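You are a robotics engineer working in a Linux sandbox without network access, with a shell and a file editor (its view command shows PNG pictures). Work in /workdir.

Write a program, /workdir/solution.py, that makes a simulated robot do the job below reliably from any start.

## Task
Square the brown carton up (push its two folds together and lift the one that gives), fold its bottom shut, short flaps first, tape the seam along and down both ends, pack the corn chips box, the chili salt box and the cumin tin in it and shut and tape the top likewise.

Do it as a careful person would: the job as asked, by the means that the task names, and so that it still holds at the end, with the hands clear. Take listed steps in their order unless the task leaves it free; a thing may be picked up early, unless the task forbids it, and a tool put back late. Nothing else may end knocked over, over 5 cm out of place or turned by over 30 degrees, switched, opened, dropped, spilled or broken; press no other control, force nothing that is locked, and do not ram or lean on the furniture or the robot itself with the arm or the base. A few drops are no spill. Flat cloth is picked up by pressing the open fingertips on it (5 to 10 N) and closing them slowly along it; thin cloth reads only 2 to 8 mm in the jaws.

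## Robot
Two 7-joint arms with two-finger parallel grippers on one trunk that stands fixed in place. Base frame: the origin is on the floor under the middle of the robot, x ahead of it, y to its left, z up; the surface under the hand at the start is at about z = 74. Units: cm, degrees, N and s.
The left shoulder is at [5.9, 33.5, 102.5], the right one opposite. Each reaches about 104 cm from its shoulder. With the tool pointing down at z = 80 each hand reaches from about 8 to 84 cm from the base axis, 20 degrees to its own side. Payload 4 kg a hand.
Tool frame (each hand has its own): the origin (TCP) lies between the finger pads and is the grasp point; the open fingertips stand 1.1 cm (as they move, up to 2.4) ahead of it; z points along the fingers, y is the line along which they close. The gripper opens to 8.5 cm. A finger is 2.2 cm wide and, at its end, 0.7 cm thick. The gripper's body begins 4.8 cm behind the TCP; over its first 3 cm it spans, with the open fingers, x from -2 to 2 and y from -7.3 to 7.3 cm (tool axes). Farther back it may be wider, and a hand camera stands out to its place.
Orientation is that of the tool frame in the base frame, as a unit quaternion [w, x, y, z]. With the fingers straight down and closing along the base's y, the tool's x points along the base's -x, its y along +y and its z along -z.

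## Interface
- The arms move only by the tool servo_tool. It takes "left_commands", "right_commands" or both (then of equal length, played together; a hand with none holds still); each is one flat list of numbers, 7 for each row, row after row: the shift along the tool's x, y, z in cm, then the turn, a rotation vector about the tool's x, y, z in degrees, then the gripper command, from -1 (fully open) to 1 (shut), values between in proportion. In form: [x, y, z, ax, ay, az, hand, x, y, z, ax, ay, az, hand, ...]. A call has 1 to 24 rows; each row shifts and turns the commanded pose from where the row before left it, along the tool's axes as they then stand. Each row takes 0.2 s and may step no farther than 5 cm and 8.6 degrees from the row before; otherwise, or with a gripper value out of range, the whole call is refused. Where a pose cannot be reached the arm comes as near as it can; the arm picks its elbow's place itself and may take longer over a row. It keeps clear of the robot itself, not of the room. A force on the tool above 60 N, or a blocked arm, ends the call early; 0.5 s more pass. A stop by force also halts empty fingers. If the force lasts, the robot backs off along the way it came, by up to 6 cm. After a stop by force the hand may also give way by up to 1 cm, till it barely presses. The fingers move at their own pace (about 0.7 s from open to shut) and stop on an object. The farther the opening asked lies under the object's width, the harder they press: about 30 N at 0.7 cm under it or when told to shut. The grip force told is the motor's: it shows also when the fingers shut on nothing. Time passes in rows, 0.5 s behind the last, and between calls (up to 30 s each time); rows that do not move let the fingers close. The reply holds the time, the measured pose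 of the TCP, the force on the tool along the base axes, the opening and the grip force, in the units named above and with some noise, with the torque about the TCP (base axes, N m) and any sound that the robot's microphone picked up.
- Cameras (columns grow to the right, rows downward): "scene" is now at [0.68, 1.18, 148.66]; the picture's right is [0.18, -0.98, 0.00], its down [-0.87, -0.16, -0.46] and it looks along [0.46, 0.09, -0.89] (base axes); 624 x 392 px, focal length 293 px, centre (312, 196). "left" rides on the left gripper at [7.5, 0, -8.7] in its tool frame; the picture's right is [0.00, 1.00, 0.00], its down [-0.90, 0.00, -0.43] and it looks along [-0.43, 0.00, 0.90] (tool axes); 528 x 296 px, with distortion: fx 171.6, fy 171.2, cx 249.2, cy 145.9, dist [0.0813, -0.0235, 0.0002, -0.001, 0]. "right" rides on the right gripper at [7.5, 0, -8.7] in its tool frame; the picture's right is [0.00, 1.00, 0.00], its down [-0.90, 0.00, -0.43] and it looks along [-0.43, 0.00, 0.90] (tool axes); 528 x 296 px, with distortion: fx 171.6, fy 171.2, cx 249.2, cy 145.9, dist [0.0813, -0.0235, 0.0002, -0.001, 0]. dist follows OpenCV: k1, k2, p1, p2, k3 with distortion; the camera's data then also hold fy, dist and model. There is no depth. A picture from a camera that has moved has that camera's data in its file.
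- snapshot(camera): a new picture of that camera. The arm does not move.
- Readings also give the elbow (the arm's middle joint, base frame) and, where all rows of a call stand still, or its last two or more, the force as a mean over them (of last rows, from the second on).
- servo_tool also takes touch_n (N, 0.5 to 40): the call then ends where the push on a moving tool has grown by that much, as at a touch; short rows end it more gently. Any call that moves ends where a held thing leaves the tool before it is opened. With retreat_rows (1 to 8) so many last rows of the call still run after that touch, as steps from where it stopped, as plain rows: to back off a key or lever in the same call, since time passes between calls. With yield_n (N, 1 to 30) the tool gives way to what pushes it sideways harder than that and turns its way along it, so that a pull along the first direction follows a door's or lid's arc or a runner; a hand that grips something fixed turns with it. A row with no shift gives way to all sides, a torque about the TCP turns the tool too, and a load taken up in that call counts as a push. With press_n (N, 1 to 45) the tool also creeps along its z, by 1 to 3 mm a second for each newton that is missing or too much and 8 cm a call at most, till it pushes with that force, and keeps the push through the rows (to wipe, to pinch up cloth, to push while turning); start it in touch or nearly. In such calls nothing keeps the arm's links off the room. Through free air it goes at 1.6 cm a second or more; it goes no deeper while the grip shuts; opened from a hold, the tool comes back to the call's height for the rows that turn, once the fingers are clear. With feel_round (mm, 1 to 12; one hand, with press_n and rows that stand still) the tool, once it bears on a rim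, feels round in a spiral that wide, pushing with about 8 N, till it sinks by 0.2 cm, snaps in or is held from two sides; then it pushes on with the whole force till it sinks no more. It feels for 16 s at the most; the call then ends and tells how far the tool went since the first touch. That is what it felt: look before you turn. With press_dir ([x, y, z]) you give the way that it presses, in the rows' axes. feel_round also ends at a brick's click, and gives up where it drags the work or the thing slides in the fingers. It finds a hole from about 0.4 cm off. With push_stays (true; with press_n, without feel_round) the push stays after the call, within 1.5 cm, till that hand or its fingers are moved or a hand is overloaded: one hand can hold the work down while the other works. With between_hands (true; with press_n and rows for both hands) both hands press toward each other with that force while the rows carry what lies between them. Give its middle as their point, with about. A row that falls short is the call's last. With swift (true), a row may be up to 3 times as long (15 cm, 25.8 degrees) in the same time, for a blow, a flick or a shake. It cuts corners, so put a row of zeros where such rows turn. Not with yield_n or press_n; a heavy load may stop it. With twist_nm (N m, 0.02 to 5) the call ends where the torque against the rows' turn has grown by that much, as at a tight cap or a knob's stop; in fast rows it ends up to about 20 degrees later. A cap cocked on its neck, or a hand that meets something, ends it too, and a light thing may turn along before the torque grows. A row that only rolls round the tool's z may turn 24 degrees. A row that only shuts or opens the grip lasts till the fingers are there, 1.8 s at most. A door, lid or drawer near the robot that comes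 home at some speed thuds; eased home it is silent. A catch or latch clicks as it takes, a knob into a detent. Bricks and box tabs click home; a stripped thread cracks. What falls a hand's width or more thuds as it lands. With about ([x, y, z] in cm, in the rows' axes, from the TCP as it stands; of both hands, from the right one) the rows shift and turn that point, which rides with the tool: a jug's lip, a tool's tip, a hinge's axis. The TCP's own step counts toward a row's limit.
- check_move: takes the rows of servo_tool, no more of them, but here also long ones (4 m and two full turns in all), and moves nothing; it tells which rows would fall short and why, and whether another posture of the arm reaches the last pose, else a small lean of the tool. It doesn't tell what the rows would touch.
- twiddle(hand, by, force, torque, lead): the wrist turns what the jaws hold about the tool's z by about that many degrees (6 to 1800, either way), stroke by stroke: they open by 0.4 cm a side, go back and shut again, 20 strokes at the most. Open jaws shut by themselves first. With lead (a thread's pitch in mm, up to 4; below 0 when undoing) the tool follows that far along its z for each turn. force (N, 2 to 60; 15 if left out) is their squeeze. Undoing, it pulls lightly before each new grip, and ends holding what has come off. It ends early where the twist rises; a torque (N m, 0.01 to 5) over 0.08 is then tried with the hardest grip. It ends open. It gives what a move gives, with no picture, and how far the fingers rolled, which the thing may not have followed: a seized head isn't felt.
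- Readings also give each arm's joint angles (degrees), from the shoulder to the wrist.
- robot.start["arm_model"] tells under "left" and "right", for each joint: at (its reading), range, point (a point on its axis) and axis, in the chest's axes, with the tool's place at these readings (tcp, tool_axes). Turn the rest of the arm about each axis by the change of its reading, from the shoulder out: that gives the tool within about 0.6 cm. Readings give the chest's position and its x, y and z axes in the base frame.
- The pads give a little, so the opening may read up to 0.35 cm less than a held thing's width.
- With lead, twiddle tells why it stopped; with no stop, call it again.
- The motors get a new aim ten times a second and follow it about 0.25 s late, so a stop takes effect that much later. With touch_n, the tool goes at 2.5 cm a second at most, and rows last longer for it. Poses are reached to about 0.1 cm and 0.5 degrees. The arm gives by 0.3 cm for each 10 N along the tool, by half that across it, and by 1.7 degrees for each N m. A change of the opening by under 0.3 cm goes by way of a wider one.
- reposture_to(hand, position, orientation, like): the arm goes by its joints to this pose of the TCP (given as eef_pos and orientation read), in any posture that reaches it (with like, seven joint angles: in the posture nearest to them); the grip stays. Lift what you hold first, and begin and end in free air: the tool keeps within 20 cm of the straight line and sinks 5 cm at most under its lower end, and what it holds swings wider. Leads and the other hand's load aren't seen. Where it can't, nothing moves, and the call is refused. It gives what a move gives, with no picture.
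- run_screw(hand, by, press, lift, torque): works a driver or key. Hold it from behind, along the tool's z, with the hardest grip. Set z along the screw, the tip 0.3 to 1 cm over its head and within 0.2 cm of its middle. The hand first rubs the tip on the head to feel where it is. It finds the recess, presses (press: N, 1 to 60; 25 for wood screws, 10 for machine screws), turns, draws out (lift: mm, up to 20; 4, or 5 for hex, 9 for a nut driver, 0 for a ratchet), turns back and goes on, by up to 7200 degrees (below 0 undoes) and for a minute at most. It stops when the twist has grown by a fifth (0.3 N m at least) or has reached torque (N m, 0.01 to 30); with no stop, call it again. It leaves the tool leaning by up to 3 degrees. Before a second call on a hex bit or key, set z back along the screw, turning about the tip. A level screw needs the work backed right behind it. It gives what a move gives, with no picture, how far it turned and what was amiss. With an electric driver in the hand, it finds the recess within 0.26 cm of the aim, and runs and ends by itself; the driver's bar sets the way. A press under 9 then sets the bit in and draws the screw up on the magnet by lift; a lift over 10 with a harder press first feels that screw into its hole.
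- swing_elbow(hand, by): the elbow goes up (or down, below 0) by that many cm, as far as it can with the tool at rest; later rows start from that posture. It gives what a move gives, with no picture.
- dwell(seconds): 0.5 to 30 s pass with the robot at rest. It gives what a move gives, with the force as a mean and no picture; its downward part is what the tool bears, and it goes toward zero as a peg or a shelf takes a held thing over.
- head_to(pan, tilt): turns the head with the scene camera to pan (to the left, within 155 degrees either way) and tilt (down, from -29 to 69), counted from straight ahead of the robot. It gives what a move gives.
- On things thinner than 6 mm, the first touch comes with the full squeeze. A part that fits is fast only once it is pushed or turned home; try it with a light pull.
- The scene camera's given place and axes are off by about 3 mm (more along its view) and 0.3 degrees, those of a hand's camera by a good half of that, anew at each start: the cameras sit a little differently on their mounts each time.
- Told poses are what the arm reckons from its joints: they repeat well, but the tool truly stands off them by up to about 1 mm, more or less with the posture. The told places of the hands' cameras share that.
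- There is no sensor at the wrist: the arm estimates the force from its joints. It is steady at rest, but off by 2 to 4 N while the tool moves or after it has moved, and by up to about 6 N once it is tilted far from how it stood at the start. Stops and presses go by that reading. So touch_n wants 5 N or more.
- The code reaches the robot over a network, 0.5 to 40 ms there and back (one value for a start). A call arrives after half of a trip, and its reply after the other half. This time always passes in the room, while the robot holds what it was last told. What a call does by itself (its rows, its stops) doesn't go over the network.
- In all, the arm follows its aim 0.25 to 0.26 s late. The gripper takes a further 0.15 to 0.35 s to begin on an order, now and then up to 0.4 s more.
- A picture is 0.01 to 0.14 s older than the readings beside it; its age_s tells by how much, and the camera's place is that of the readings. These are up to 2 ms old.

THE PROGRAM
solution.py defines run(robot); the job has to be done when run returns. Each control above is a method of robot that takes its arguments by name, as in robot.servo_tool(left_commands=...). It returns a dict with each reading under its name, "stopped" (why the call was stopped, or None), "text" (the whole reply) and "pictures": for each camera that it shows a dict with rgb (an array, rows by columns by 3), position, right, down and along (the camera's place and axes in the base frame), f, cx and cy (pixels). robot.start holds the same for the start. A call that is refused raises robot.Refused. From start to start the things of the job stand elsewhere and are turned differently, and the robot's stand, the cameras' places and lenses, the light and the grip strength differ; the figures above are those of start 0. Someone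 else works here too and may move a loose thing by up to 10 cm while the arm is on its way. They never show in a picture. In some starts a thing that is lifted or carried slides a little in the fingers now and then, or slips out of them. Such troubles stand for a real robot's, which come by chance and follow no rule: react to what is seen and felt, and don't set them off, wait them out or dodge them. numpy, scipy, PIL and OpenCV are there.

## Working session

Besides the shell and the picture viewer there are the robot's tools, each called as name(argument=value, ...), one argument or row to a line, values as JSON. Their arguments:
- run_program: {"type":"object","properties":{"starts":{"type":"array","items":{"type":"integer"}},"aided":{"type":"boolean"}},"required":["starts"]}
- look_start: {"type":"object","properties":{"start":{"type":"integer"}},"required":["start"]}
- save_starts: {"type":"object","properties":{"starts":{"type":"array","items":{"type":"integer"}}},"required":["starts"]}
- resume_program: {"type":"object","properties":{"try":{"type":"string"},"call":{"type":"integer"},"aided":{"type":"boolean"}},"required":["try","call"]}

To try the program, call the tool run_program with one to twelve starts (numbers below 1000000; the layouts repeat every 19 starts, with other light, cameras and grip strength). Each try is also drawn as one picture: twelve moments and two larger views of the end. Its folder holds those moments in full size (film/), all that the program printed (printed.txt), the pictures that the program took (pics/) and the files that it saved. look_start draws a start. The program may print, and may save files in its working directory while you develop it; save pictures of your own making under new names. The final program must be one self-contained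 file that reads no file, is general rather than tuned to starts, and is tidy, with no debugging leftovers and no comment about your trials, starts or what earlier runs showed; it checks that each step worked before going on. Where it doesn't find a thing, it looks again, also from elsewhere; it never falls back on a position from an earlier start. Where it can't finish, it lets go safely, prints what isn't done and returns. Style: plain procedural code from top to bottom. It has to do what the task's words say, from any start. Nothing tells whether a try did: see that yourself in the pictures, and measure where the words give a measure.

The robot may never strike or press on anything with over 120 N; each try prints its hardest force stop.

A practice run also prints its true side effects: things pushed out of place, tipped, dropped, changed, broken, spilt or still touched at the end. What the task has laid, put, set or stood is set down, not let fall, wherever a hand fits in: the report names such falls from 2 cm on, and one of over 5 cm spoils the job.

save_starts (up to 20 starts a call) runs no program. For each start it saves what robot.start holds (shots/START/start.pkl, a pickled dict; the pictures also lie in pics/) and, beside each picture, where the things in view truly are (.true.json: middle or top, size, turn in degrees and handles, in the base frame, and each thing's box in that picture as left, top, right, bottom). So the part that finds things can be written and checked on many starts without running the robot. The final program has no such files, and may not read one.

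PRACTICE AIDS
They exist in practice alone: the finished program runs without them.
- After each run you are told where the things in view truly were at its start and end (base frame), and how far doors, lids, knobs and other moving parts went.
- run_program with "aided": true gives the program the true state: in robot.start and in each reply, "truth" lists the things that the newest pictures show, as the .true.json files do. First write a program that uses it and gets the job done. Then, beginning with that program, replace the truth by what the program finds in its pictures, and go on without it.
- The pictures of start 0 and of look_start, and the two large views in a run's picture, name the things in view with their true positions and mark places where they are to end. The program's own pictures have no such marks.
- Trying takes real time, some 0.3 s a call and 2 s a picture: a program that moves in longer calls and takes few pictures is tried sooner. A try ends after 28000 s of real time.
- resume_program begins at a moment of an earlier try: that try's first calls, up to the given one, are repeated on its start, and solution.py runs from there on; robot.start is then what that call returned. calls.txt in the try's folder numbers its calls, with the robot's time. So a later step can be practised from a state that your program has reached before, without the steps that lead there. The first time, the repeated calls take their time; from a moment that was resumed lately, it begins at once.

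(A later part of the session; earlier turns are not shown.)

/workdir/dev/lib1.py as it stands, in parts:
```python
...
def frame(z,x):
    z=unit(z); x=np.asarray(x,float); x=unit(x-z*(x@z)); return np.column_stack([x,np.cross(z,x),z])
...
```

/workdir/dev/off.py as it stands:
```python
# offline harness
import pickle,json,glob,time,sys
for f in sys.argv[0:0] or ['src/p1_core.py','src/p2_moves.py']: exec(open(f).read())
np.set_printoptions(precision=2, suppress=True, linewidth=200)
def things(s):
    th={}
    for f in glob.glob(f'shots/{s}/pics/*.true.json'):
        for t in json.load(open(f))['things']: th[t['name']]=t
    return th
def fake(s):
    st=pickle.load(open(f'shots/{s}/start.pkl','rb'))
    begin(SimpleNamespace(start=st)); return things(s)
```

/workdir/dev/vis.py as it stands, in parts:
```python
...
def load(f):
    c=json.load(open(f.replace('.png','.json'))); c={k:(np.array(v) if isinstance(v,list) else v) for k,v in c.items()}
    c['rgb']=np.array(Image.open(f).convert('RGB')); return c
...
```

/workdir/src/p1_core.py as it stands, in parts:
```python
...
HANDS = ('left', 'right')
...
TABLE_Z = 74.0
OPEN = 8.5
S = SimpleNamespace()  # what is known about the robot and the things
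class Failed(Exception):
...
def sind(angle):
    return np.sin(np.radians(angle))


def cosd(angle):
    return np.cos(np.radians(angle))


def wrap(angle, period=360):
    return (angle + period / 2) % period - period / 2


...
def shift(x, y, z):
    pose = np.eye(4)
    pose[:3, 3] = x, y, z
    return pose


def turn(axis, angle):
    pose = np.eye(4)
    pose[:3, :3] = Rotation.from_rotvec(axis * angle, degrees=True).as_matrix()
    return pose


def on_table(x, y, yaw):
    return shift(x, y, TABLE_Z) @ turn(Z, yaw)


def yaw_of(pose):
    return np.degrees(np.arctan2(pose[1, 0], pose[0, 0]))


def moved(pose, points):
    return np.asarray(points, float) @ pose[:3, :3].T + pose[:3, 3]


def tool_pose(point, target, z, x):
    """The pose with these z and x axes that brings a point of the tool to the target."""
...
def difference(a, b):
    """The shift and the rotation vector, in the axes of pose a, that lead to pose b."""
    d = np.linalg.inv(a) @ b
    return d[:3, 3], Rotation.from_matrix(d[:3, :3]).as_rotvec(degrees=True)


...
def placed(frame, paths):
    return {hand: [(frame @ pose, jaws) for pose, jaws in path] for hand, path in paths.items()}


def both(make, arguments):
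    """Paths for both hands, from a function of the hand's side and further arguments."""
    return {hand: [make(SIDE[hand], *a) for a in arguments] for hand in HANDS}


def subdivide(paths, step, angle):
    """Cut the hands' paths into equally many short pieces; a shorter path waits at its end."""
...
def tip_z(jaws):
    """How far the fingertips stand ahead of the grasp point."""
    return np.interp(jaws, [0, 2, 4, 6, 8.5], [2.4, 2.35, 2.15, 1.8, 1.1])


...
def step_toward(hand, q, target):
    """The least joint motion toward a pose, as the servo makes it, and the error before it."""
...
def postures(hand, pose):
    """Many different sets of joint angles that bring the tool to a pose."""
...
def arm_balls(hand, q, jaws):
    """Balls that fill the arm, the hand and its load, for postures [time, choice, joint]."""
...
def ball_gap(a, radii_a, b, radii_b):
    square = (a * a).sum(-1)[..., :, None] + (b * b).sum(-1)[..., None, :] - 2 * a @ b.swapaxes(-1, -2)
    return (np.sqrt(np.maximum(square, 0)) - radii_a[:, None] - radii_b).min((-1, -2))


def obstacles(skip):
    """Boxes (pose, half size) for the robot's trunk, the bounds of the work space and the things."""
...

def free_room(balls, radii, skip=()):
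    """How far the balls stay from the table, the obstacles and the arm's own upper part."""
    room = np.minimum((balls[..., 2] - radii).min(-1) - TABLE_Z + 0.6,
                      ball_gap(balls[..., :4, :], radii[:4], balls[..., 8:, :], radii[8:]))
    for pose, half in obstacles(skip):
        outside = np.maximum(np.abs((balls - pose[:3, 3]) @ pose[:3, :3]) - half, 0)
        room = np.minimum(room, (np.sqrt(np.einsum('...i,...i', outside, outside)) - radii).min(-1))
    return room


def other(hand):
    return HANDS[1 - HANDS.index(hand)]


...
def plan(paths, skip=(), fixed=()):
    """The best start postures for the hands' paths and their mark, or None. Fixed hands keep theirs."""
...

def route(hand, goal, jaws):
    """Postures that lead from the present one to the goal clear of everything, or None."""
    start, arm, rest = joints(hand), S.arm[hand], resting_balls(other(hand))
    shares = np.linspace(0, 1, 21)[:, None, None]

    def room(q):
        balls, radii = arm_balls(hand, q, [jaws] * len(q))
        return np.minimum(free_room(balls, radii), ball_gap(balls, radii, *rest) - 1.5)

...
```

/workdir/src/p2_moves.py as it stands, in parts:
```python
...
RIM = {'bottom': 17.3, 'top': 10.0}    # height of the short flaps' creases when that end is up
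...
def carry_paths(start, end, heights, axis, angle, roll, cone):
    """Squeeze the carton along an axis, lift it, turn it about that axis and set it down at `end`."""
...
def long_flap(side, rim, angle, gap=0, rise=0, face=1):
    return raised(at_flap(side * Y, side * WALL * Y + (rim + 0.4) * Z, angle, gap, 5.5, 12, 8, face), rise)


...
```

```bash
cd /workdir; cat >> dev/off.py <<'EOF'
def why(paths,skip=()):
    out=[]
    for h,path in subdivide(paths,3,7).items():
        q=postures(h,path[0][0]); 
        if not len(q): out.append(h[0]+':nostart'); continue
        tr=[q]; er=[]
        for p,_ in path[1:]:
            q,e=step_toward(h,step_toward(h,q,p)[0],p); tr.append(q); er.append(e)
        tr=np.array(tr); er=np.max(er,0); a=S.arm[h]; M=np.minimum(tr-a.low,a.high-tr); m=M.min((0,2))
        b,r=arm_balls(h,tr,[j for _,j in path]); R=free_room(b,r,skip); room=R.min(0)
        i=np.argmax(np.minimum(m/5,room)-10*er); t,j=np.unravel_index(M[:,i].argmin(),M[:,i].shape)
        k=R[:,i].argmin(); kb=np.argmin([free_room(b[k,i][[0]*8+[n]] *np.r_[[0]*8,1][:,None]+np.r_[[1]*8,0][:,None]*np.array([50,0,300]),r[[0]*8+[n]],skip) for n in range(len(r))])
        out.append(f'{h[0]}: m{m[i]:.0f} j{j+1}={tr[t,i,j]:.0f}@{t}/{len(tr)} room{room[i]:.1f}@{k} ball{kb} err{er[i]:.1f} step{np.abs(np.diff(tr[:,i],axis=0)).max():.0f}')
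    return ' | '.join(out)
EOF
sed -i 's/angle, gap, 5.5, 12, 8, face/angle, gap, 5.5, 22, 8, face/' src/p2_moves.py
cat > dev/t.py <<'EOF'
exec(open('dev/off.py').read())
th=fake(0)
for x,y,az in[(42,-15,-135),(48,-15,-145)]:
  F=on_table(x,y,az)
  for hs in((12.6,11.4),(11.4,5.3)):
    for a in(90,-90):
      for r in(15,45,75):
        for c in(30,45):
          print(x,y,az,hs,a,r,c,why(carry_paths(F,F,hs,Y,a,-r*np.sign(a),c)))
  for rim in RIM.values():
    print(why(placed(F,both(short_flap,[(rim,0,3,6),(rim,0,2)]+[(rim,a) for a in(0,40,80,120,152,70)]+[(rim,70,0,10)]))))
    print(why(placed(F,both(long_flap,[(rim,-50,3,6),(rim,-50,2)]+[(rim,a) for a in(-50,0,40,98,40)]+[(rim,40,0,8)]))))
EOF
time python3 dev/t.py
```

```text
42 -15 -135 (12.6, 11.4) 90 15 30 l:nostart | r: m2 j5=-173@9/31 room2.6@27 ball0 err0.1 step6
42 -15 -135 (12.6, 11.4) 90 15 45 l: m-24 j6=-141@30/31 room-6.0@22 ball7 err0.2 step5 | r: m8 j5=167@2/31 room2.8@28 ball0 err0.1 step6
42 -15 -135 (12.6, 11.4) 90 45 30 l:nostart | r:nostart
42 -15 -135 (12.6, 11.4) 90 45 45 l: m-3 j6=120@30/31 room-6.0@30 ball7 err0.2 step5 | r:nostart
42 -15 -135 (12.6, 11.4) 90 75 30 l:nostart | r:nostart
42 -15 -135 (12.6, 11.4) 90 75 45 l: m-3 j2=129@2/31 room-5.5@2 ball3 err0.2 step5 | r:nostart
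42 -15 -135 (12.6, 11.4) -90 15 30 l:nostart | r: m-38 j6=-155@29/31 room0.3@29 ball0 err3.1 step35
42 -15 -135 (12.6, 11.4) -90 15 45 l: m-4 j2=130@28/31 room-6.1@28 ball3 err0.2 step5 | r: m-47 j6=-164@24/31 room-2.5@23 ball0 err2.3 step25
42 -15 -135 (12.6, 11.4) -90 45 30 l: m-8 j4=153@30/31 room-5.8@0 ball7 err0.1 step6 | r: m-21 j6=138@30/31 room2.8@7 ball0 err0.2 step10
42 -15 -135 (12.6, 11.4) -90 45 45 l: m-24 j1=-199@28/31 room-5.8@0 ball7 err0.2 step5 | r: m-21 j6=-138@30/31 room3.3@2 ball0 err0.2 step9
42 -15 -135 (12.6, 11.4) -90 75 30 l: m-7 j4=152@30/31 room-6.0@0 ball7 err0.2 step7 | r: m2 j6=115@30/31 room2.7@3 ball0 err0.1 step7
42 -15 -135 (12.6, 11.4) -90 75 45 l: m2 j6=115@0/31 room-6.0@0 ball7 err0.2 step5 | r: m9 j6=108@30/31 room2.9@13 ball0 err0.1 step6
42 -15 -135 (11.4, 5.3) 90 15 30 l:nostart | r: m2 j5=-173@6/31 room-0.2@27 ball16 err0.1 step6
42 -15 -135 (11.4, 5.3) 90 15 45 l: m-29 j6=-146@30/31 room-6.0@22 ball7 err0.1 step6 | r: m5 j5=170@2/31 room0.3@28 ball16 err0.1 step6
42 -15 -135 (11.4, 5.3) 90 45 30 l:nostart | r:nostart
42 -15 -135 (11.4, 5.3) 90 45 45 l: m-11 j6=-128@30/31 room-6.0@30 ball7 err0.2 step5 | r:nostart
42 -15 -135 (11.4, 5.3) 90 75 30 l:nostart | r:nostart
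42 -15 -135 (11.4, 5.3) 90 75 45 l: m-2 j2=128@2/31 room-6.3@2 ball3 err0.2 step5 | r:nostart
42 -15 -135 (11.4, 5.3) -90 15 30 l:nostart | r: m-40 j6=157@30/31 room0.2@30 ball0 err3.0 step13
42 -15 -135 (11.4, 5.3) -90 15 45 l: m-37 j6=154@30/31 room-7.5@0 ball3 err0.1 step6 | r: m-40 j6=-157@30/31 room-0.9@30 ball0 err4.0 step12
42 -15 -135 (11.4, 5.3) -90 45 30 l: m-6 j4=151@30/31 room-5.8@0 ball7 err0.1 step6 | r: m-19 j6=136@30/31 room2.1@27 ball10 err0.3 step12
42 -15 -135 (11.4, 5.3) -90 45 45 l: m-28 j1=-203@28/31 room-5.8@0 ball7 err0.1 step5 | r: m-16 j6=-133@30/31 room2.7@27 ball8 err0.2 step10
42 -15 -135 (11.4, 5.3) -90 75 30 l: m-10 j4=155@30/31 room-6.0@0 ball7 err0.2 step8 | r: m5 j6=-112@30/31 room2.8@7 ball0 err0.1 step7
42 -15 -135 (11.4, 5.3) -90 75 45 l: m2 j4=143@30/31 room-6.0@0 ball7 err0.2 step5 | r: m14 j6=-103@30/31 room2.9@2 ball0 err0.1 step6
l: m19 j6=98@0/20 room4.7@12 ball0 err0.1 step5 | r: m14 j4=131@12/20 room7.8@0 ball0 err0.1 step6
l: m31 j4=114@2/15 room5.3@9 ball0 err0.2 step5 | r: m28 j6=89@14/15 room5.6@2 ball0 err0.1 step5
l: m26 j6=-91@0/20 room4.7@10 ball0 err0.1 step3 | r: m9 j4=136@12/20 room3.0@1 ball0 err0.1 step4
l: m24 j4=121@2/15 room4.8@9 ball0 err0.1 step4 | r: m36 j6=81@14/15 room5.8@2 ball0 err0.1 step4
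48 -15 -145 (12.6, 11.4) 90 15 30 l: m3 j4=142@30/31 room0.9@30 ball7 err0.2 step6 | r: m3 j6=-114@0/31 room2.6@27 ball0 err0.1 step6
48 -15 -145 (12.6, 11.4) 90 15 45 l: m10 j6=-107@28/31 room-1.9@30 ball7 err0.2 step7 | r: m7 j6=-110@0/31 room2.9@28 ball0 err0.1 step7
48 -15 -145 (12.6, 11.4) 90 45 30 l: m-2 j4=147@30/31 room2.2@30 ball2 err0.2 step7 | r:nostart
48 -15 -145 (12.6, 11.4) 90 45 45 l: m11 j4=134@30/31 room2.8@30 ball7 err0.2 step7 | r:nostart
48 -15 -145 (12.6, 11.4) 90 75 30 l: m-2 j4=147@30/31 room3.1@24 ball3 err0.1 step7 | r:nostart
48 -15 -145 (12.6, 11.4) 90 75 45 l: m11 j4=134@30/31 room-3.5@0 ball3 err0.2 step7 | r:nostart
48 -15 -145 (12.6, 11.4) -90 15 30 l:nostart | r: m-37 j6=154@29/31 room0.5@29 ball0 err3.2 step20
48 -15 -145 (12.6, 11.4) -90 15 45 l: m13 j4=132@1/31 room-2.7@30 ball3 err0.2 step7 | r: m-43 j6=-160@24/31 room0.2@24 ball0 err5.1 step37
48 -15 -145 (12.6, 11.4) -90 45 30 l:nostart | r: m-26 j6=143@28/31 room2.9@3 ball0 err1.0 step22
48 -15 -145 (12.6, 11.4) -90 45 45 l: m12 j4=133@0/31 room3.1@0 ball7 err0.2 step7 | r: m-23 j6=-140@24/31 room2.9@8 ball0 err1.8 step10
48 -15 -145 (12.6, 11.4) -90 75 30 l: m3 j4=142@0/31 room1.1@0 ball7 err0.2 step5 | r: m2 j6=115@30/31 room2.7@3 ball0 err0.2 step7
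48 -15 -145 (12.6, 11.4) -90 75 45 l: m7 j6=-110@2/31 room-1.7@0 ball7 err0.2 step7 | r: m8 j6=109@30/31 room3.0@13 ball0 err0.1 step6
48 -15 -145 (11.4, 5.3) 90 15 30 l: m4 j6=-113@30/31 room-0.2@27 ball11 err0.2 step5 | r: m2 j6=-115@0/31 room-0.2@28 ball16 err0.1 step6
48 -15 -145 (11.4, 5.3) 90 15 45 l: m12 j6=-105@30/31 room-1.9@30 ball7 err0.2 step6 | r: m9 j6=-108@0/31 room0.3@28 ball16 err0.1 step7
48 -15 -145 (11.4, 5.3) 90 45 30 l: m1 j4=144@30/31 room2.1@0 ball3 err0.2 step6 | r:nostart
48 -15 -145 (11.4, 5.3) 90 45 45 l: m-7 j6=-124@30/31 room-1.0@2 ball3 err0.2 step5 | r:nostart
48 -15 -145 (11.4, 5.3) 90 75 30 l: m-1 j4=146@30/31 room0.1@0 ball3 err0.2 step6 | r:nostart
48 -15 -145 (11.4, 5.3) 90 75 45 l: m7 j4=138@30/31 room1.0@24 ball3 err0.4 step11 | r:nostart
48 -15 -145 (11.4, 5.3) -90 15 30 l:nostart | r: m-34 j6=-151@30/31 room1.8@30 ball0 err4.0 step23
48 -15 -145 (11.4, 5.3) -90 15 45 l: m12 j4=133@0/31 room-4.5@30 ball3 err0.2 step6 | r: m-41 j6=-158@24/31 room-0.2@24 ball0 err6.1 step26
48 -15 -145 (11.4, 5.3) -90 45 30 l:nostart | r: m-26 j4=-24@29/31 room-3.7@3 ball3 err1.1 step57
48 -15 -145 (11.4, 5.3) -90 45 45 l: m12 j4=133@0/31 room-5.4@30 ball3 err0.2 step6 | r: m-26 j6=-143@24/31 room-4.9@3 ball3 err2.3 step10
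48 -15 -145 (11.4, 5.3) -90 75 30 l: m4 j4=141@30/31 room1.1@0 ball7 err0.1 step5 | r: m5 j6=-112@30/31 room2.5@3 ball0 err0.2 step7
48 -15 -145 (11.4, 5.3) -90 75 45 l: m8 j6=-109@2/31 room-1.7@0 ball7 err0.1 step5 | r: m13 j6=104@30/31 room2.9@16 ball0 err0.1 step6
l:nostart | r: m23 j4=122@12/20 room4.6@12 ball0 err0.2 step5
l: m35 j5=-140@0/15 room5.5@9 ball0 err0.2 step5 | r: m27 j6=90@14/15 room5.5@2 ball0 err0.1 step5
l:nostart | r: m14 j4=131@3/20 room5.9@12 ball8 err0.1 step5
l: m30 j6=87@14/15 room5.0@14 ball0 err0.1 step5 | r: m34 j6=83@14/15 room5.7@2 ball0 err0.1 step4
real	0m4.320s
user	0m4.412s
sys	0m0.108s
```

```bash
cd /workdir; python3 - <<'EOF'
s=open('src/p1_core.py').read()
a=s.index('def free_room'); b=s.index('def other')
s=s[:a]+'''def box_gap(balls, radii, skip):
    gap = np.inf
    for pose, half in obstacles(skip):
        outside = np.maximum(np.abs((balls - pose[:3, 3]) @ pose[:3, :3]) - half, 0)
        gap = np.minimum(gap, (np.sqrt(np.einsum('...i,...i', outside, outside)) - radii).min(-1))
    return gap


def free_room(balls, radii, skip=()):
    """How far an arm's balls stay from the table, the obstacles and the arm's own upper part."""
    return np.min([(balls[..., 2] - radii).min(-1) - TABLE_Z + 0.6, box_gap(balls, radii, skip),
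                   ball_gap(balls[..., :4, :], radii[:4], balls[..., 8:, :], radii[8:])], axis=0)


'''+s[b:]
s=s.replace('''def route(hand''','''def best_plan(options, skip=(), enough=4.0):
    """The best plan for one of several alternative paths, with that alternative's key, or None."""
    best = None
    for key, paths in options.items():
        found = plan(paths, skip)
        if found and (best is None or found.mark > best.mark):
            best, found.key = found, key
            if best.mark >= enough:
                break
    return best


def route(hand''')
open('src/p1_core.py','w').write(s)
EOF
cat > src/p2_moves.py <<'EOF'


# ---------------------------------------------------------------- the things' sizes

END, WALL, FLAP = 11.2, 7.65, 7.6      # from the carton's middle to its end walls and long walls; a flap's length
MIDDLE = {'lying': 7.85, 'bottom': 12.6, 'top': 5.3}   # height of the walls' middle, by the side that is up
CARTON = {'flat': [((-11.2, -12.7, 0), (26.2, 12.7, 1.4))],
          'lying': [((-11.4, -12.7, 0), (11.4, 12.7, 15.7))],
          'bottom': [((-11.4, -7.9, 0), (11.4, 7.9, 25.3))],
          'top': [((-11.4, -7.9, 0), (11.4, 7.9, 18)), ((-11.4, -14.5, 10), (11.4, 14.5, 17))]}
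GOODS = {'chili salt box': (8, 4.8, 3.6), 'cumin tin': (5.2, 5.2, 3.8), 'corn chips box': (12, 5.5, 4)}
SHAPES = {'carton': CARTON['flat'],
          'tape gun': [((-1.9, -4.5, 0), (8.9, 6.3, 5.8)), ((8, -6.3, 0), (15.4, 1, 5.8)),
                       ((-15.4, -3, 0), (0, -0.6, 4.5))],
          'leaflet': [((-21, -9.7 + 4.5 * k, 0), (21, 9.7, 9 + 9 * k)) for k in range(3)],
          **{name: [((-a / 2, -b / 2, 0), (a / 2, b / 2, h))] for name, (a, b, h) in GOODS.items()}}
ROLLER = shift(14.15, -5.05, 2.9)      # the tape gun's roller, in the frame of the lying gun
GUN_BALLS = np.array([(-10.6, 5.9, 0, 5.6), (-1, 0, 0, 1.5), (-4, 1, 1.5, 2), (-4, 1, -1.5, 2),
                      (-23, 3.2, 0, 2), (-28, 3.2, 0, 2)])


# ---------------------------------------------------------------- hand poses, in the frame of the thing worked on

def raised(waypoint, height):
    return shift(0, 0, height) @ waypoint[0], waypoint[1]


def paired(rows):
    """Paths for both hands, from rows of (left waypoint, right waypoint)."""
    return dict(zip(HANDS, map(list, zip(*rows))))


def part(paths, first, last=None):
    return {hand: path[first:last] for hand, path in paths.items()}


def on_flat(side, height):
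    """Fingertips on the flat carton, left and right of its middle."""
    return tool_pose((0, 0, tip_z(4)), (7.5 + 10 * side, 0, height), -Z * cosd(6) - side * X * sind(6), side * X), 4.0


def at_left_fold(along, lean):
    """Both fingertips on the table, against the left fold."""
    return tool_pose((-1.1, 0, tip_z(OPEN)), (along - 11, 0, 0.15 + 2.2 * sind(lean)),
                     X * sind(lean) - Z * cosd(lean), -X), OPEN


def hook(along, height, facing):
    """The inside of one fingertip at a spot, with the other finger to the left of it."""
    return tool_pose((0, facing * OPEN / 2, tip_z(OPEN)), (along, 0, height),
                     -Z * cosd(14) - X * sind(14), facing * Y), OPEN


def folds_squeezed(facing, angle, squeeze, slide=0, lean=4):
    """The hands at both folds, with the right one lifted by an angle about the bottom wall's right crease."""
    drop = np.clip((angle - 8) / 25, 0, 1.3)
    return (at_left_fold(slide + squeeze, lean),
            hook(11 + slide + 15 * cosd(angle) - squeeze, 0.5 + 15 * sind(angle) - drop, facing))


def corner_hooked(facing, angle, slide, lift=0):
    """One fingertip on top of the opened carton, the other round its upper right crease."""
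    return hook(10.8 + slide + 15 * cosd(angle), 15 * sind(angle) - 1.4 + lift, facing)


def opening_paths(facing):
    """Squeeze the folds, lift the right one, bend the carton past square and let it come back."""
    left, right = folds_squeezed(facing, 0, -1.5)
    away = raised(at_left_fold(2, 15), 24)
    rows = [(raised(left, 7), raised(right, 7)), (left, right)]
    rows += [folds_squeezed(facing, *a) for a in (
        (0, 0.7), (4, 0.7), (4, 2.2), (10, 2.0), (15, 1.4), (20, 0.9), (30, 0.5), (40, 0, 0, 8), (50, 0, 2, 12),
        (60, 0, 6, 18), (70, 0, 10, 25), (80, 0, 13, 32), (90, 0, 14, 36), (98, 0, 14, 36))]
    rows += [(left, corner_hooked(facing, 100, 14)) for left in (rows[-1][0], raised(at_left_fold(11, 36), 1), away)]
    rows += [(away, corner_hooked(facing, angle, 13)) for angle in (108, 116, 124, 131)]
    rows += [(away, corner_hooked(facing, angle, 13, lift))
             for angle, lift in ((120, 0.2), (110, 0.2), (100, 0.4), (90, 1.1), (75, 1.1), (72, 7))]
    return paired(rows)


def at_wall(out, roll, cone, gap):
    """Both fingertips on the middle of a wall, from the carton's centre; the wrist stands off its normal."""
    up = moved(turn(X, roll), Z)
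    camera = 1 if cone < 45 else -1
    spot = out * (np.abs(out) @ (END, WALL, 0) + 0.2 + gap)
    return tool_pose((1.1 * camera, 0, tip_z(6)), spot, -out * cosd(cone) - up * sind(cone), camera * up), 6.0


def carry_paths(start, end, heights, axis, angle, roll, cone, squeeze=0.6):
    """Squeeze the carton along an axis, lift it, roll it about its length and set it down at `end`."""
    step, twist = difference(start, end)

    def hold(side, share, lift, gap, rise=0):
        height = heights[0] * cosd(angle * share) + heights[1] * abs(sind(angle * share)) + lift
        middle = start @ shift(*step * share + height * Z) @ turn(twist, share) @ turn(X, angle * share)
        pose, jaws = at_wall(side * axis, roll, cone, gap)
        return raised((middle @ pose, jaws), rise)

    return both(hold, [(0, 0, 3, 6), (0, 0, 1.5), (0, 0, -squeeze)] + [(k / 6, 1.2, -squeeze) for k in range(7)]
                + [(1, 0, -squeeze), (1, 0, 1.5), (1, 0, 3, 6)])


def at_flap(out, crease, angle, gap, radius, lean, jaws, face=1):
    """Both fingertips on a flap's outer (face 1) or inner (-1) side; at angle 0 the flap stands upright."""
    normal = face * (out * cosd(angle) + Z * sind(angle))
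    spot = crease + radius * (Z * cosd(angle) - out * sind(angle)) + (0.2 + gap) * normal
    z, x = -Z * cosd(lean) - out * sind(lean), out * cosd(lean) - Z * sind(lean)
    return tool_pose((0, 0, tip_z(jaws)), spot + 1.1 * abs(x @ normal) * normal, z, x), jaws


def short_flap_paths(up):
    """Bend both short flaps in, well past level, so that they stay level."""
    def push(side, angle, gap=0, rise=0):
        return raised(at_flap(side * X, side * END * X + (MIDDLE[up] + 4.7) * Z, angle, gap, 6, 12, 5), rise)

    return both(push, [(0, 2.5, 6), (0, 2.5)] + [(a,) for a in np.linspace(0, 152, 11)]
                + [(a,) for a in np.linspace(135, 70, 5)] + [(70, 0, 10)])


def long_flap_paths(up, spread):
    """Press both long flaps shut, from where they stand spread by an angle."""
    def push(side, angle, gap=0, rise=0):
        lean = np.interp(angle, (20, 80), (10, 22))
        return raised(at_flap(side * Y, side * WALL * Y + (MIDDLE[up] + 5.1) * Z, angle, gap, 5.5, lean, 8), rise)

    out = 3 + spread / 10
    return both(push, [(-spread, out, 7 + spread / 10), (-spread, out)] + [(a,) for a in np.linspace(-spread, 96, 10)]
                + [(a,) for a in (75, 55, 35)] + [(35, 0, 8)])


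def spreading_paths():
    """Bend both long flaps of the top outward, to let a hand in."""
    def push(side, angle, gap=0, rise=0):
        return raised(at_flap(side * Y, side * WALL * Y + (MIDDLE['top'] + 5.1) * Z, angle, gap, 6, 12, 8, -1), rise)

    return both(push, [(0, 1.3, 7), (0, 1.3)] + [(a,) for a in np.linspace(0, -100, 8)] + [(-70,), (-45,), (-45, 0, 8)])


def gun_grip(slant):
    """The tool's pose on the gun's handle, in the roller's frame."""
    return tool_pose(np.zeros(3), (-19, 3.25, 0.3), X * sind(slant) - Z * cosd(slant), X)


def roller_at(along, height, tilt):
    """The roller's frame over the seam; at tilt 0 the gun hangs straight down from its handle."""
    return tool_pose(np.zeros(3), (along, 0, height), Y, X * sind(tilt) - Z * cosd(tilt))


def on_lid(along, height, lean):
    """The open fingertips on both long flaps, astride the seam."""
    out = X * cosd(35) - Y * sind(35)
    return tool_pose((1.1 * np.sign(lean), 0, tip_z(OPEN)), (along, 0, height),
                     -Z * cosd(lean) - out * sind(lean), out), OPEN


def taping_paths(up, grip):
    """An outline of the taping: the left hand holds the flaps ahead of the gun, then behind it."""
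    lid = MIDDLE[up] + 5.3
    ahead, behind = on_lid(6, lid, 15), on_lid(-6, lid, -10)

    def gun(along, height, tilt):
        return roller_at(along, lid + height, tilt) @ grip, 0.0

    def aside(waypoint):
        return shift(0, -16, 8) @ waypoint[0], OPEN

    return paired([(raised(ahead, 9), gun(-16, 4, -12)), (ahead, gun(-14.5, -5, -12)), (ahead, gun(-12, -5, -12)),
                   (ahead, gun(-12, 1.5, -12)), (ahead, gun(-5, 0.6, -12)), (raised(ahead, 4), gun(-5, 0.6, -12)),
                   (aside(ahead), gun(-5, 0.6, -12)), (aside(behind), gun(8, 0.6, -38)),
                   (raised(behind, 4), gun(8, 0.6, -38)), (behind, gun(8, 0.6, -38)), (behind, gun(12, 0.6, -38)),
                   (behind, gun(12, -5, -38)), (behind, gun(15, -5, -38)), (raised(behind, 6), gun(17, 3, -38))])
EOF
cat >> dev/off.py <<'EOF'
NAMES={'carton':'brown carton','tape gun':'red tape gun','leaflet':'carton leaflet',**{n:n for n in GOODS}}
def world(s):
    th=fake(s); S.shape=dict(SHAPES)
    if s==1: th['carton leaflet']=dict(centre=[93,-13],yaw=-82)
    if s==18: th['carton leaflet']=dict(centre=[86,-26],yaw=-79)
    if s==10 and 'red tape gun' not in th: th['red tape gun']=dict(centre=[93,-34],yaw=45)
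    for n,t in NAMES.items():
        if t in th: S.where[n]=on_table(*th[t]['centre'][:2],th[t]['yaw'])
        else: print('missing',s,n)
    n=46 if s==10 else 0
    S.edge=(np.array([cosd(n),sind(n),0]),14.3 if s==10 else {1:31,2:22,3:20,4:21,5:21,6:21,7:25,8:26,9:25,11:21,12:25,13:22,14:26,15:21,16:21,17:20,18:31}.get(s,22))
EOF
cat > dev/t.py <<'EOF'
exec(open('dev/off.py').read())
for s in range(19):
    world(s); F=S.where['carton']
    print(s,F[:2,3],round(yaw_of(F)),'gun',S.where['tape gun'][:2,3],round(yaw_of(S.where['tape gun'])),end=' ')
    p=best_plan({f:placed(F,opening_paths(f)) for f in(-1,1)},['carton'])
    print((round(p.mark,1),p.key) if p else why(placed(F,opening_paths(-1)),['carton']))
print(np.array(opening_paths(-1)['right'][1][0]))
EOF
time python3 dev/t.py
```

```text
0 [39.3 -9. ] -102 gun [ 47.4 -52.3] 25 (np.float64(2.9), -1)
1 [ 44.2 -17.1] -86 gun [ 54.8 -52.2] 25 l: m1 j7=174@20/45 room-1.3@3 ball9 err0.2 step6 | r: m8 j6=109@44/45 room1.1@4 ball13 err0.1 step4
2 [ 41.5 -22.9] -99 gun [ 41.6 -58. ] 16 l: m4 j6=-113@31/45 room-0.1@22 ball21 err0.2 step6 | r: m-2 j6=119@44/45 room-0.6@3 ball15 err0.1 step4
3 [ 38.7 -11.9] -56 gun [ 46.9 -51.8] -11 (np.float64(3.6), -1)
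4 [ 33.2 -10.5] -85 gun [ 53.7 -49.3] 10 l: m6 j6=-111@31/45 room-0.8@3 ball14 err0.2 step6 | r: m7 j6=-110@36/45 room1.1@3 ball13 err0.1 step4
5 [ 40.7 -16.7] -109 gun [ 55.2 -48.6] -1 (np.float64(2.9), -1)
6 [ 40.3 -16. ] -72 gun [ 54.  -49.4] 12 l: m8 j1=-167@31/45 room0.8@4 ball13 err0.2 step10 | r: m-0 j6=117@44/45 room-0.5@3 ball15 err0.1 step4
7 [ 36.9 -10.5] -79 gun [ 50.6 -44.8] 7 (np.float64(3.5), -1)
8 [ 42.1 -14.5] -97 gun [ 58.7 -51.3] 3 l: m31 j6=86@39/45 room-0.7@3 ball9 err0.2 step7 | r: m7 j6=-110@44/45 room1.1@3 ball13 err0.1 step4
9 [ 51.8 -14.3] -88 gun [ 51.9 -46.2] -13 l: m7 j6=110@40/45 room0.8@4 ball13 err0.2 step6 | r: m-4 j6=121@44/45 room-1.9@3 ball15 err0.1 step3
10 [62.6 -6.6] -56 gun [ 93. -34.] 45 l: m9 j6=-108@41/45 room0.8@4 ball13 err0.2 step7 | r:nostart
11 [ 36.  -11.1] -64 gun [ 45.1 -44.4] 8 l: m12 j6=-105@31/45 room0.8@3 ball10 err0.2 step9 | r: m-4 j6=121@44/45 room-1.9@3 ball15 err0.1 step4
12 [37.6 -9.8] -87 gun [ 51.  -48.2] 0 (np.float64(3.2), -1)
13 [37.4 -8.9] -93 gun [ 54.5 -51.3] -3 (np.float64(2.9), -1)
14 [ 44.6 -12.6] -60 gun [ 46.  -53.5] 18 (np.float64(3.6), -1)
15 [ 38.2 -12.9] -83 gun [ 46.2 -47.4] 4 l: m4 j6=113@31/45 room-1.3@3 ball9 err0.2 step6 | r: m9 j6=108@44/45 room0.2@3 ball15 err0.1 step4
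16 [ 40.  -12.5] -90 gun [ 47.4 -48.1] 10 l: m3 j7=172@20/45 room-0.7@21 ball21 err0.2 step6 | r: m6 j6=111@44/45 room1.1@3 ball13 err0.1 step4
17 [ 35.5 -10.8] -85 gun [ 56.9 -50.1] -4 (np.float64(3.6), -1)
18 [ 55.3 -21.6] -62 gun [ 57.  -56.4] 12 (np.float64(3.2), 1)
[[ 0.   -0.97 -0.24 23.64]
 [-1.    0.   -0.    0.  ]
 [ 0.    0.24 -0.97  2.6 ]
 [ 0.    0.    0.    1.  ]]
real	0m7.246s
user	0m7.138s
sys	0m0.200s
```

```bash
cd /workdir; python3 - <<'EOF'
s=open('src/p2_moves.py').read()
s=s.replace('''def hook(along, height, facing):''','''def hook(along, height, facing, lean=14):''').replace("-Z * cosd(14) - X * sind(14), facing * Y), OPEN","-Z * cosd(lean) - X * sind(lean), facing * Y), OPEN")
s=s.replace("away = raised(at_left_fold(2, 15), 24)","away = raised(at_left_fold(1, 15), 14)")
s=s.replace('''(90, 1.1), (75, 1.1), (72, 7))]
    return paired(rows)''','''(90, 1.1), (78, 1.1))]
    return paired(rows + [(away, hook(28, 19, facing, 3))])


def dragging_paths(start, end, depth=0.0):
    """Press on the flat carton with both hands and slide it to another place."""
    step, twist = difference(start, end)

    def press(side, share, height):
        pose, jaws = on_flat(side, height)
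        return start @ shift(*step * share) @ turn(twist, share) @ pose, jaws

    return both(press, [(0, 8), (0, 2)] + [(k / 4, 1 - depth) for k in range(5)] + [(1, 8)])''')
open('src/p2_moves.py','w').write(s)
EOF
cat > src/p4_places.py <<'EOF'


# ---------------------------------------------------------------- choosing where to work

def outline(low, high):
    """Points round a rectangle, a little above the table."""
    xs, ys = np.linspace(low[0], high[0], 13), np.linspace(low[1], high[1], 9)
    return np.array([(x, y, 3) for x in xs for y in ys if x in xs[[0, -1]] or y in ys[[0, -1]]])


def spare(frame, points, skip='carton'):
    """How far points of a frame stay from the other things."""
    return box_gap(moved(frame, points), 0, [skip])


def inside_table(frame, points):
    normal, offset = S.edge
    return (moved(frame, points) @ normal - offset).min()


def flat_places():
    """Places for the flat carton where the hands fit beside its folds, the nearest first."""
    start = S.where['carton']
    rim = outline(*CARTON['flat'][0])
    beside = np.array([(-14, y, 3) for y in (-5, 0, 5)] + [(x, y, 4) for x in (28, 31) for y in (-2, 2)])
    least = min(1.0, spare(start, rim) - 0.2)
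    places = []
    for dx in range(-18, 13, 3):
        for dy in range(-12, 13, 2):
            for angle in range(-30, 31, 6):
                frame = shift(dx, dy, 0) @ start @ shift(7.5, 0, 0) @ turn(Z, angle) @ shift(-7.5, 0, 0)
                room = min(spare(frame, beside), spare(frame, rim))
                if room > 1 and inside_table(frame, [(-11, -9, 0), (26, -9, 0)]) > 0:
                    cost = np.hypot(dx, dy) + abs(angle) / 5 + abs(wrap(yaw_of(frame) + 92)) / 4 - 4 * min(room, 3)
                    places.append((cost, frame))
    for _, frame in sorted(places, key=lambda place: place[0]):
        step, twist = difference(start, frame)
        if all(spare(start @ shift(*step * k / 4) @ turn(twist, k / 4), rim) > least for k in (1, 2, 3)):
            yield frame


def opening_options(frame):
    return {facing: placed(frame, opening_paths(facing)) for facing in (-1, 1)}


def rolling_options(start, end, before, after, angles):
    return {(angle, -np.sign(angle) * roll, cone):
            carry_paths(start, end, (MIDDLE[before], MIDDLE[after]), X, angle, -np.sign(angle) * roll, cone)
            for angle in angles for cone in (25, 35) for roll in (35, 15, 55, 75)}


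def sliding_options(start, end, up):
    options = {}
    for axis in (X,) if up == 'lying' else (X, Y):
        for cone in (60, 48):
            for roll in (0, -20, 20) if axis is X else (0,):
                options[tuple(axis), roll, cone] = carry_paths(start, end, [MIDDLE[up]] * 2, axis, 0, roll, cone)
    return options


def grid(xs, ys, yaws, wanted):
    """Frames on the table, the most like the wanted (x, y, yaw) first."""
    places = sorted(((x, y, yaw) for x in xs for y in ys for yaw in yaws),
                    key=lambda place: np.linalg.norm(np.subtract(place, wanted) * (1, 0.7, 0.4)))
    return [on_table(*place) for place in places]


def first_good(frames, marks, wanted, most):
    """The first frame whose marks all reach the wanted one; failing that, the best of the first few."""
    best, best_mark = None, 0
    for frame, _ in zip(frames, range(most)):
        mark = np.inf
        for found in marks(frame):
            mark = min(mark, found.mark if found else 0)
            if mark <= best_mark:
                break
        if mark > best_mark:
            best, best_mark = frame, mark
        if best_mark >= wanted:
            break
    return best


def choose_sealing_place():
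    """Where both arms can fold, pack and tape."""
    def marks(frame):
        for up in ('bottom', 'top'):
            yield with_gun(plan, placed(frame, taping_paths(up, gun_grip(44))), ['carton', 'tape gun'])
            yield plan(placed(frame, short_flap_paths(up)), ['carton'])
            yield plan(placed(frame, long_flap_paths(up, 60 * (up == 'top'))), ['carton'])

    frames = [frame for frame in grid(range(32, 60, 2), range(-30, 9, 3), range(-155, -114, 5), (41, -13, -130))
              if inside_table(frame, outline((-11.4, -8), (11.4, 8))) > 1.5
              and spare(frame, outline((-15, -12), (15, 12))) > 1]
    return first_good(frames, marks, 3.2, 60)


def choose_rolling_place(sealing):
    """Where both arms can roll the carton over, and from where they can bring it to the sealing place."""
    def marks(frame):
        yield best_plan(rolling_options(frame, frame, 'lying', 'bottom', [-90]), ['carton'], 3.4)
        yield best_plan(rolling_options(frame, frame, 'bottom', 'lying', [90, -90]), ['carton'], 3.4)
        yield best_plan(rolling_options(frame, frame, 'lying', 'top', [90]), ['carton'], 3.4)
        for up in ('bottom', 'top'):
            yield best_plan(sliding_options(frame, sealing, up), ['carton'], 3.4)

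    frames = [frame for frame in grid(range(36, 68, 3), range(-30, 4, 3), range(-105, -74, 5), (43, -17, -92))
              if inside_table(frame, outline((-11.4, -12.7), (11.4, 12.7))) > -2
              and spare(frame, outline((-16, -14), (16, 14))) > 1]
    return first_good(frames, marks, 3.0, 40)


def with_gun(function, *arguments):
    """Call a planning function as if the right hand held the tape gun."""
    load, S.load['right'] = S.load['right'], gun_balls(gun_grip(44))
    result = function(*arguments)
    S.load['right'] = load
    return result


def gun_balls(grip):
    return np.column_stack([moved(np.linalg.inv(grip), GUN_BALLS[:, :3]), GUN_BALLS[:, 3]])
EOF
sed -i "s#'src/p2_moves.py'\]#'src/p2_moves.py','src/p4_places.py']#; s/centre=\[93,-34\],yaw=45/centre=[89,-30],yaw=40/" dev/off.py
cat > dev/t.py <<'EOF'
exec(open('dev/off.py').read())
def f3(F): return None if F is None else (round(F[0,3]),round(F[1,3]),round(yaw_of(F)))
for s in map(int,sys.argv[1:]):
    world(s); F=S.where['carton']; t=time.time()
    p=best_plan(opening_options(F),['carton'])
    print(s,f3(F),p and round(p.mark,1),end=' ')
    if not p or p.mark<2.5:
        G=first_good(flat_places(),lambda G:(best_plan(o,['carton'],3) for o in(opening_options(G),{0:dragging_paths(F,G)})),2.8,30)
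        print('drag to',f3(G),G is not None and round(best_plan(opening_options(G),['carton']).mark,1),end=' ')
    print('%.0fs'%(time.time()-t),end=' '); t=time.time()
    P=choose_sealing_place(); print('seal',f3(P),'%.0fs'%(time.time()-t),end=' '); t=time.time()
    if P is not None:
        Q=choose_rolling_place(P); print('roll',f3(Q),'%.0fs'%(time.time()-t),end='')
    print(flush=True)
EOF
export OMP_NUM_THREADS=1; (python3 dev/t.py 0 1 2 3 4 5 6 7 8 > /tmp/a.txt & python3 dev/t.py 9 10 11 12 13 14 15 16 17 18 > /tmp/b.txt; wait); cat /tmp/a.txt /tmp/b.txt
```

```text
0 (39, -9, -102) 2.9 0s seal (40, -12, -130) 3s roll (39, -18, -95) 51s
1 (44, -17, -86) None drag to None False 1s seal None 4s 
2 (42, -23, -99) None drag to (52, -21, -87) 3.3 2s seal (40, -15, -130) 15s roll (39, -27, -100) 37s
3 (39, -12, -56) 3.6 0s seal (42, -12, -135) 4s roll (42, -21, -95) 15s
4 (33, -10, -85) None drag to (33, -14, -85) 3.5 2s seal (42, -18, -135) 6s roll (42, -18, -95) 5s
5 (41, -17, -109) 2.9 0s seal (42, -18, -135) 5s roll (39, -21, -95) 7s
6 (40, -16, -72) None drag to (42, -14, -84) 3.3 2s seal (40, -15, -130) 3s roll None 78s
7 (37, -10, -79) 3.5 0s seal (42, -15, -135) 4s roll None 53s
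8 (42, -14, -97) None drag to (39, -16, -97) 3.3 1s seal (42, -21, -135) 8s roll (42, -21, -100) 19s
9 (52, -14, -88) None drag to None False 1s seal (42, -21, -135) 6s roll None 39s
10 (63, -7, -56) None drag to (63, -1, -86) 3.2 2s seal (40, 0, -135) 3s roll None 31s
11 (36, -11, -64) None drag to (36, -10, -88) 3.0 2s seal (40, -12, -130) 3s roll (39, -12, -90) 56s
12 (38, -10, -87) 3.2 0s seal (40, -12, -130) 3s roll None 83s
13 (37, -9, -93) 2.9 0s seal (40, -15, -130) 3s roll (45, -18, -95) 9s
14 (45, -13, -60) 3.6 0s seal (42, -15, -135) 5s roll (42, -18, -95) 5s
15 (38, -13, -83) None drag to (35, -15, -83) 3.3 1s seal (42, -18, -135) 3s roll (39, -18, -100) 29s
16 (40, -12, -90) None drag to (33, -15, -84) 3.3 2s seal (42, -18, -135) 3s roll (39, -21, -100) 42s
17 (36, -11, -85) 3.6 0s seal (40, -12, -130) 3s roll (42, -18, -95) 5s
18 (55, -22, -62) 3.2 0s seal None 4s 
```

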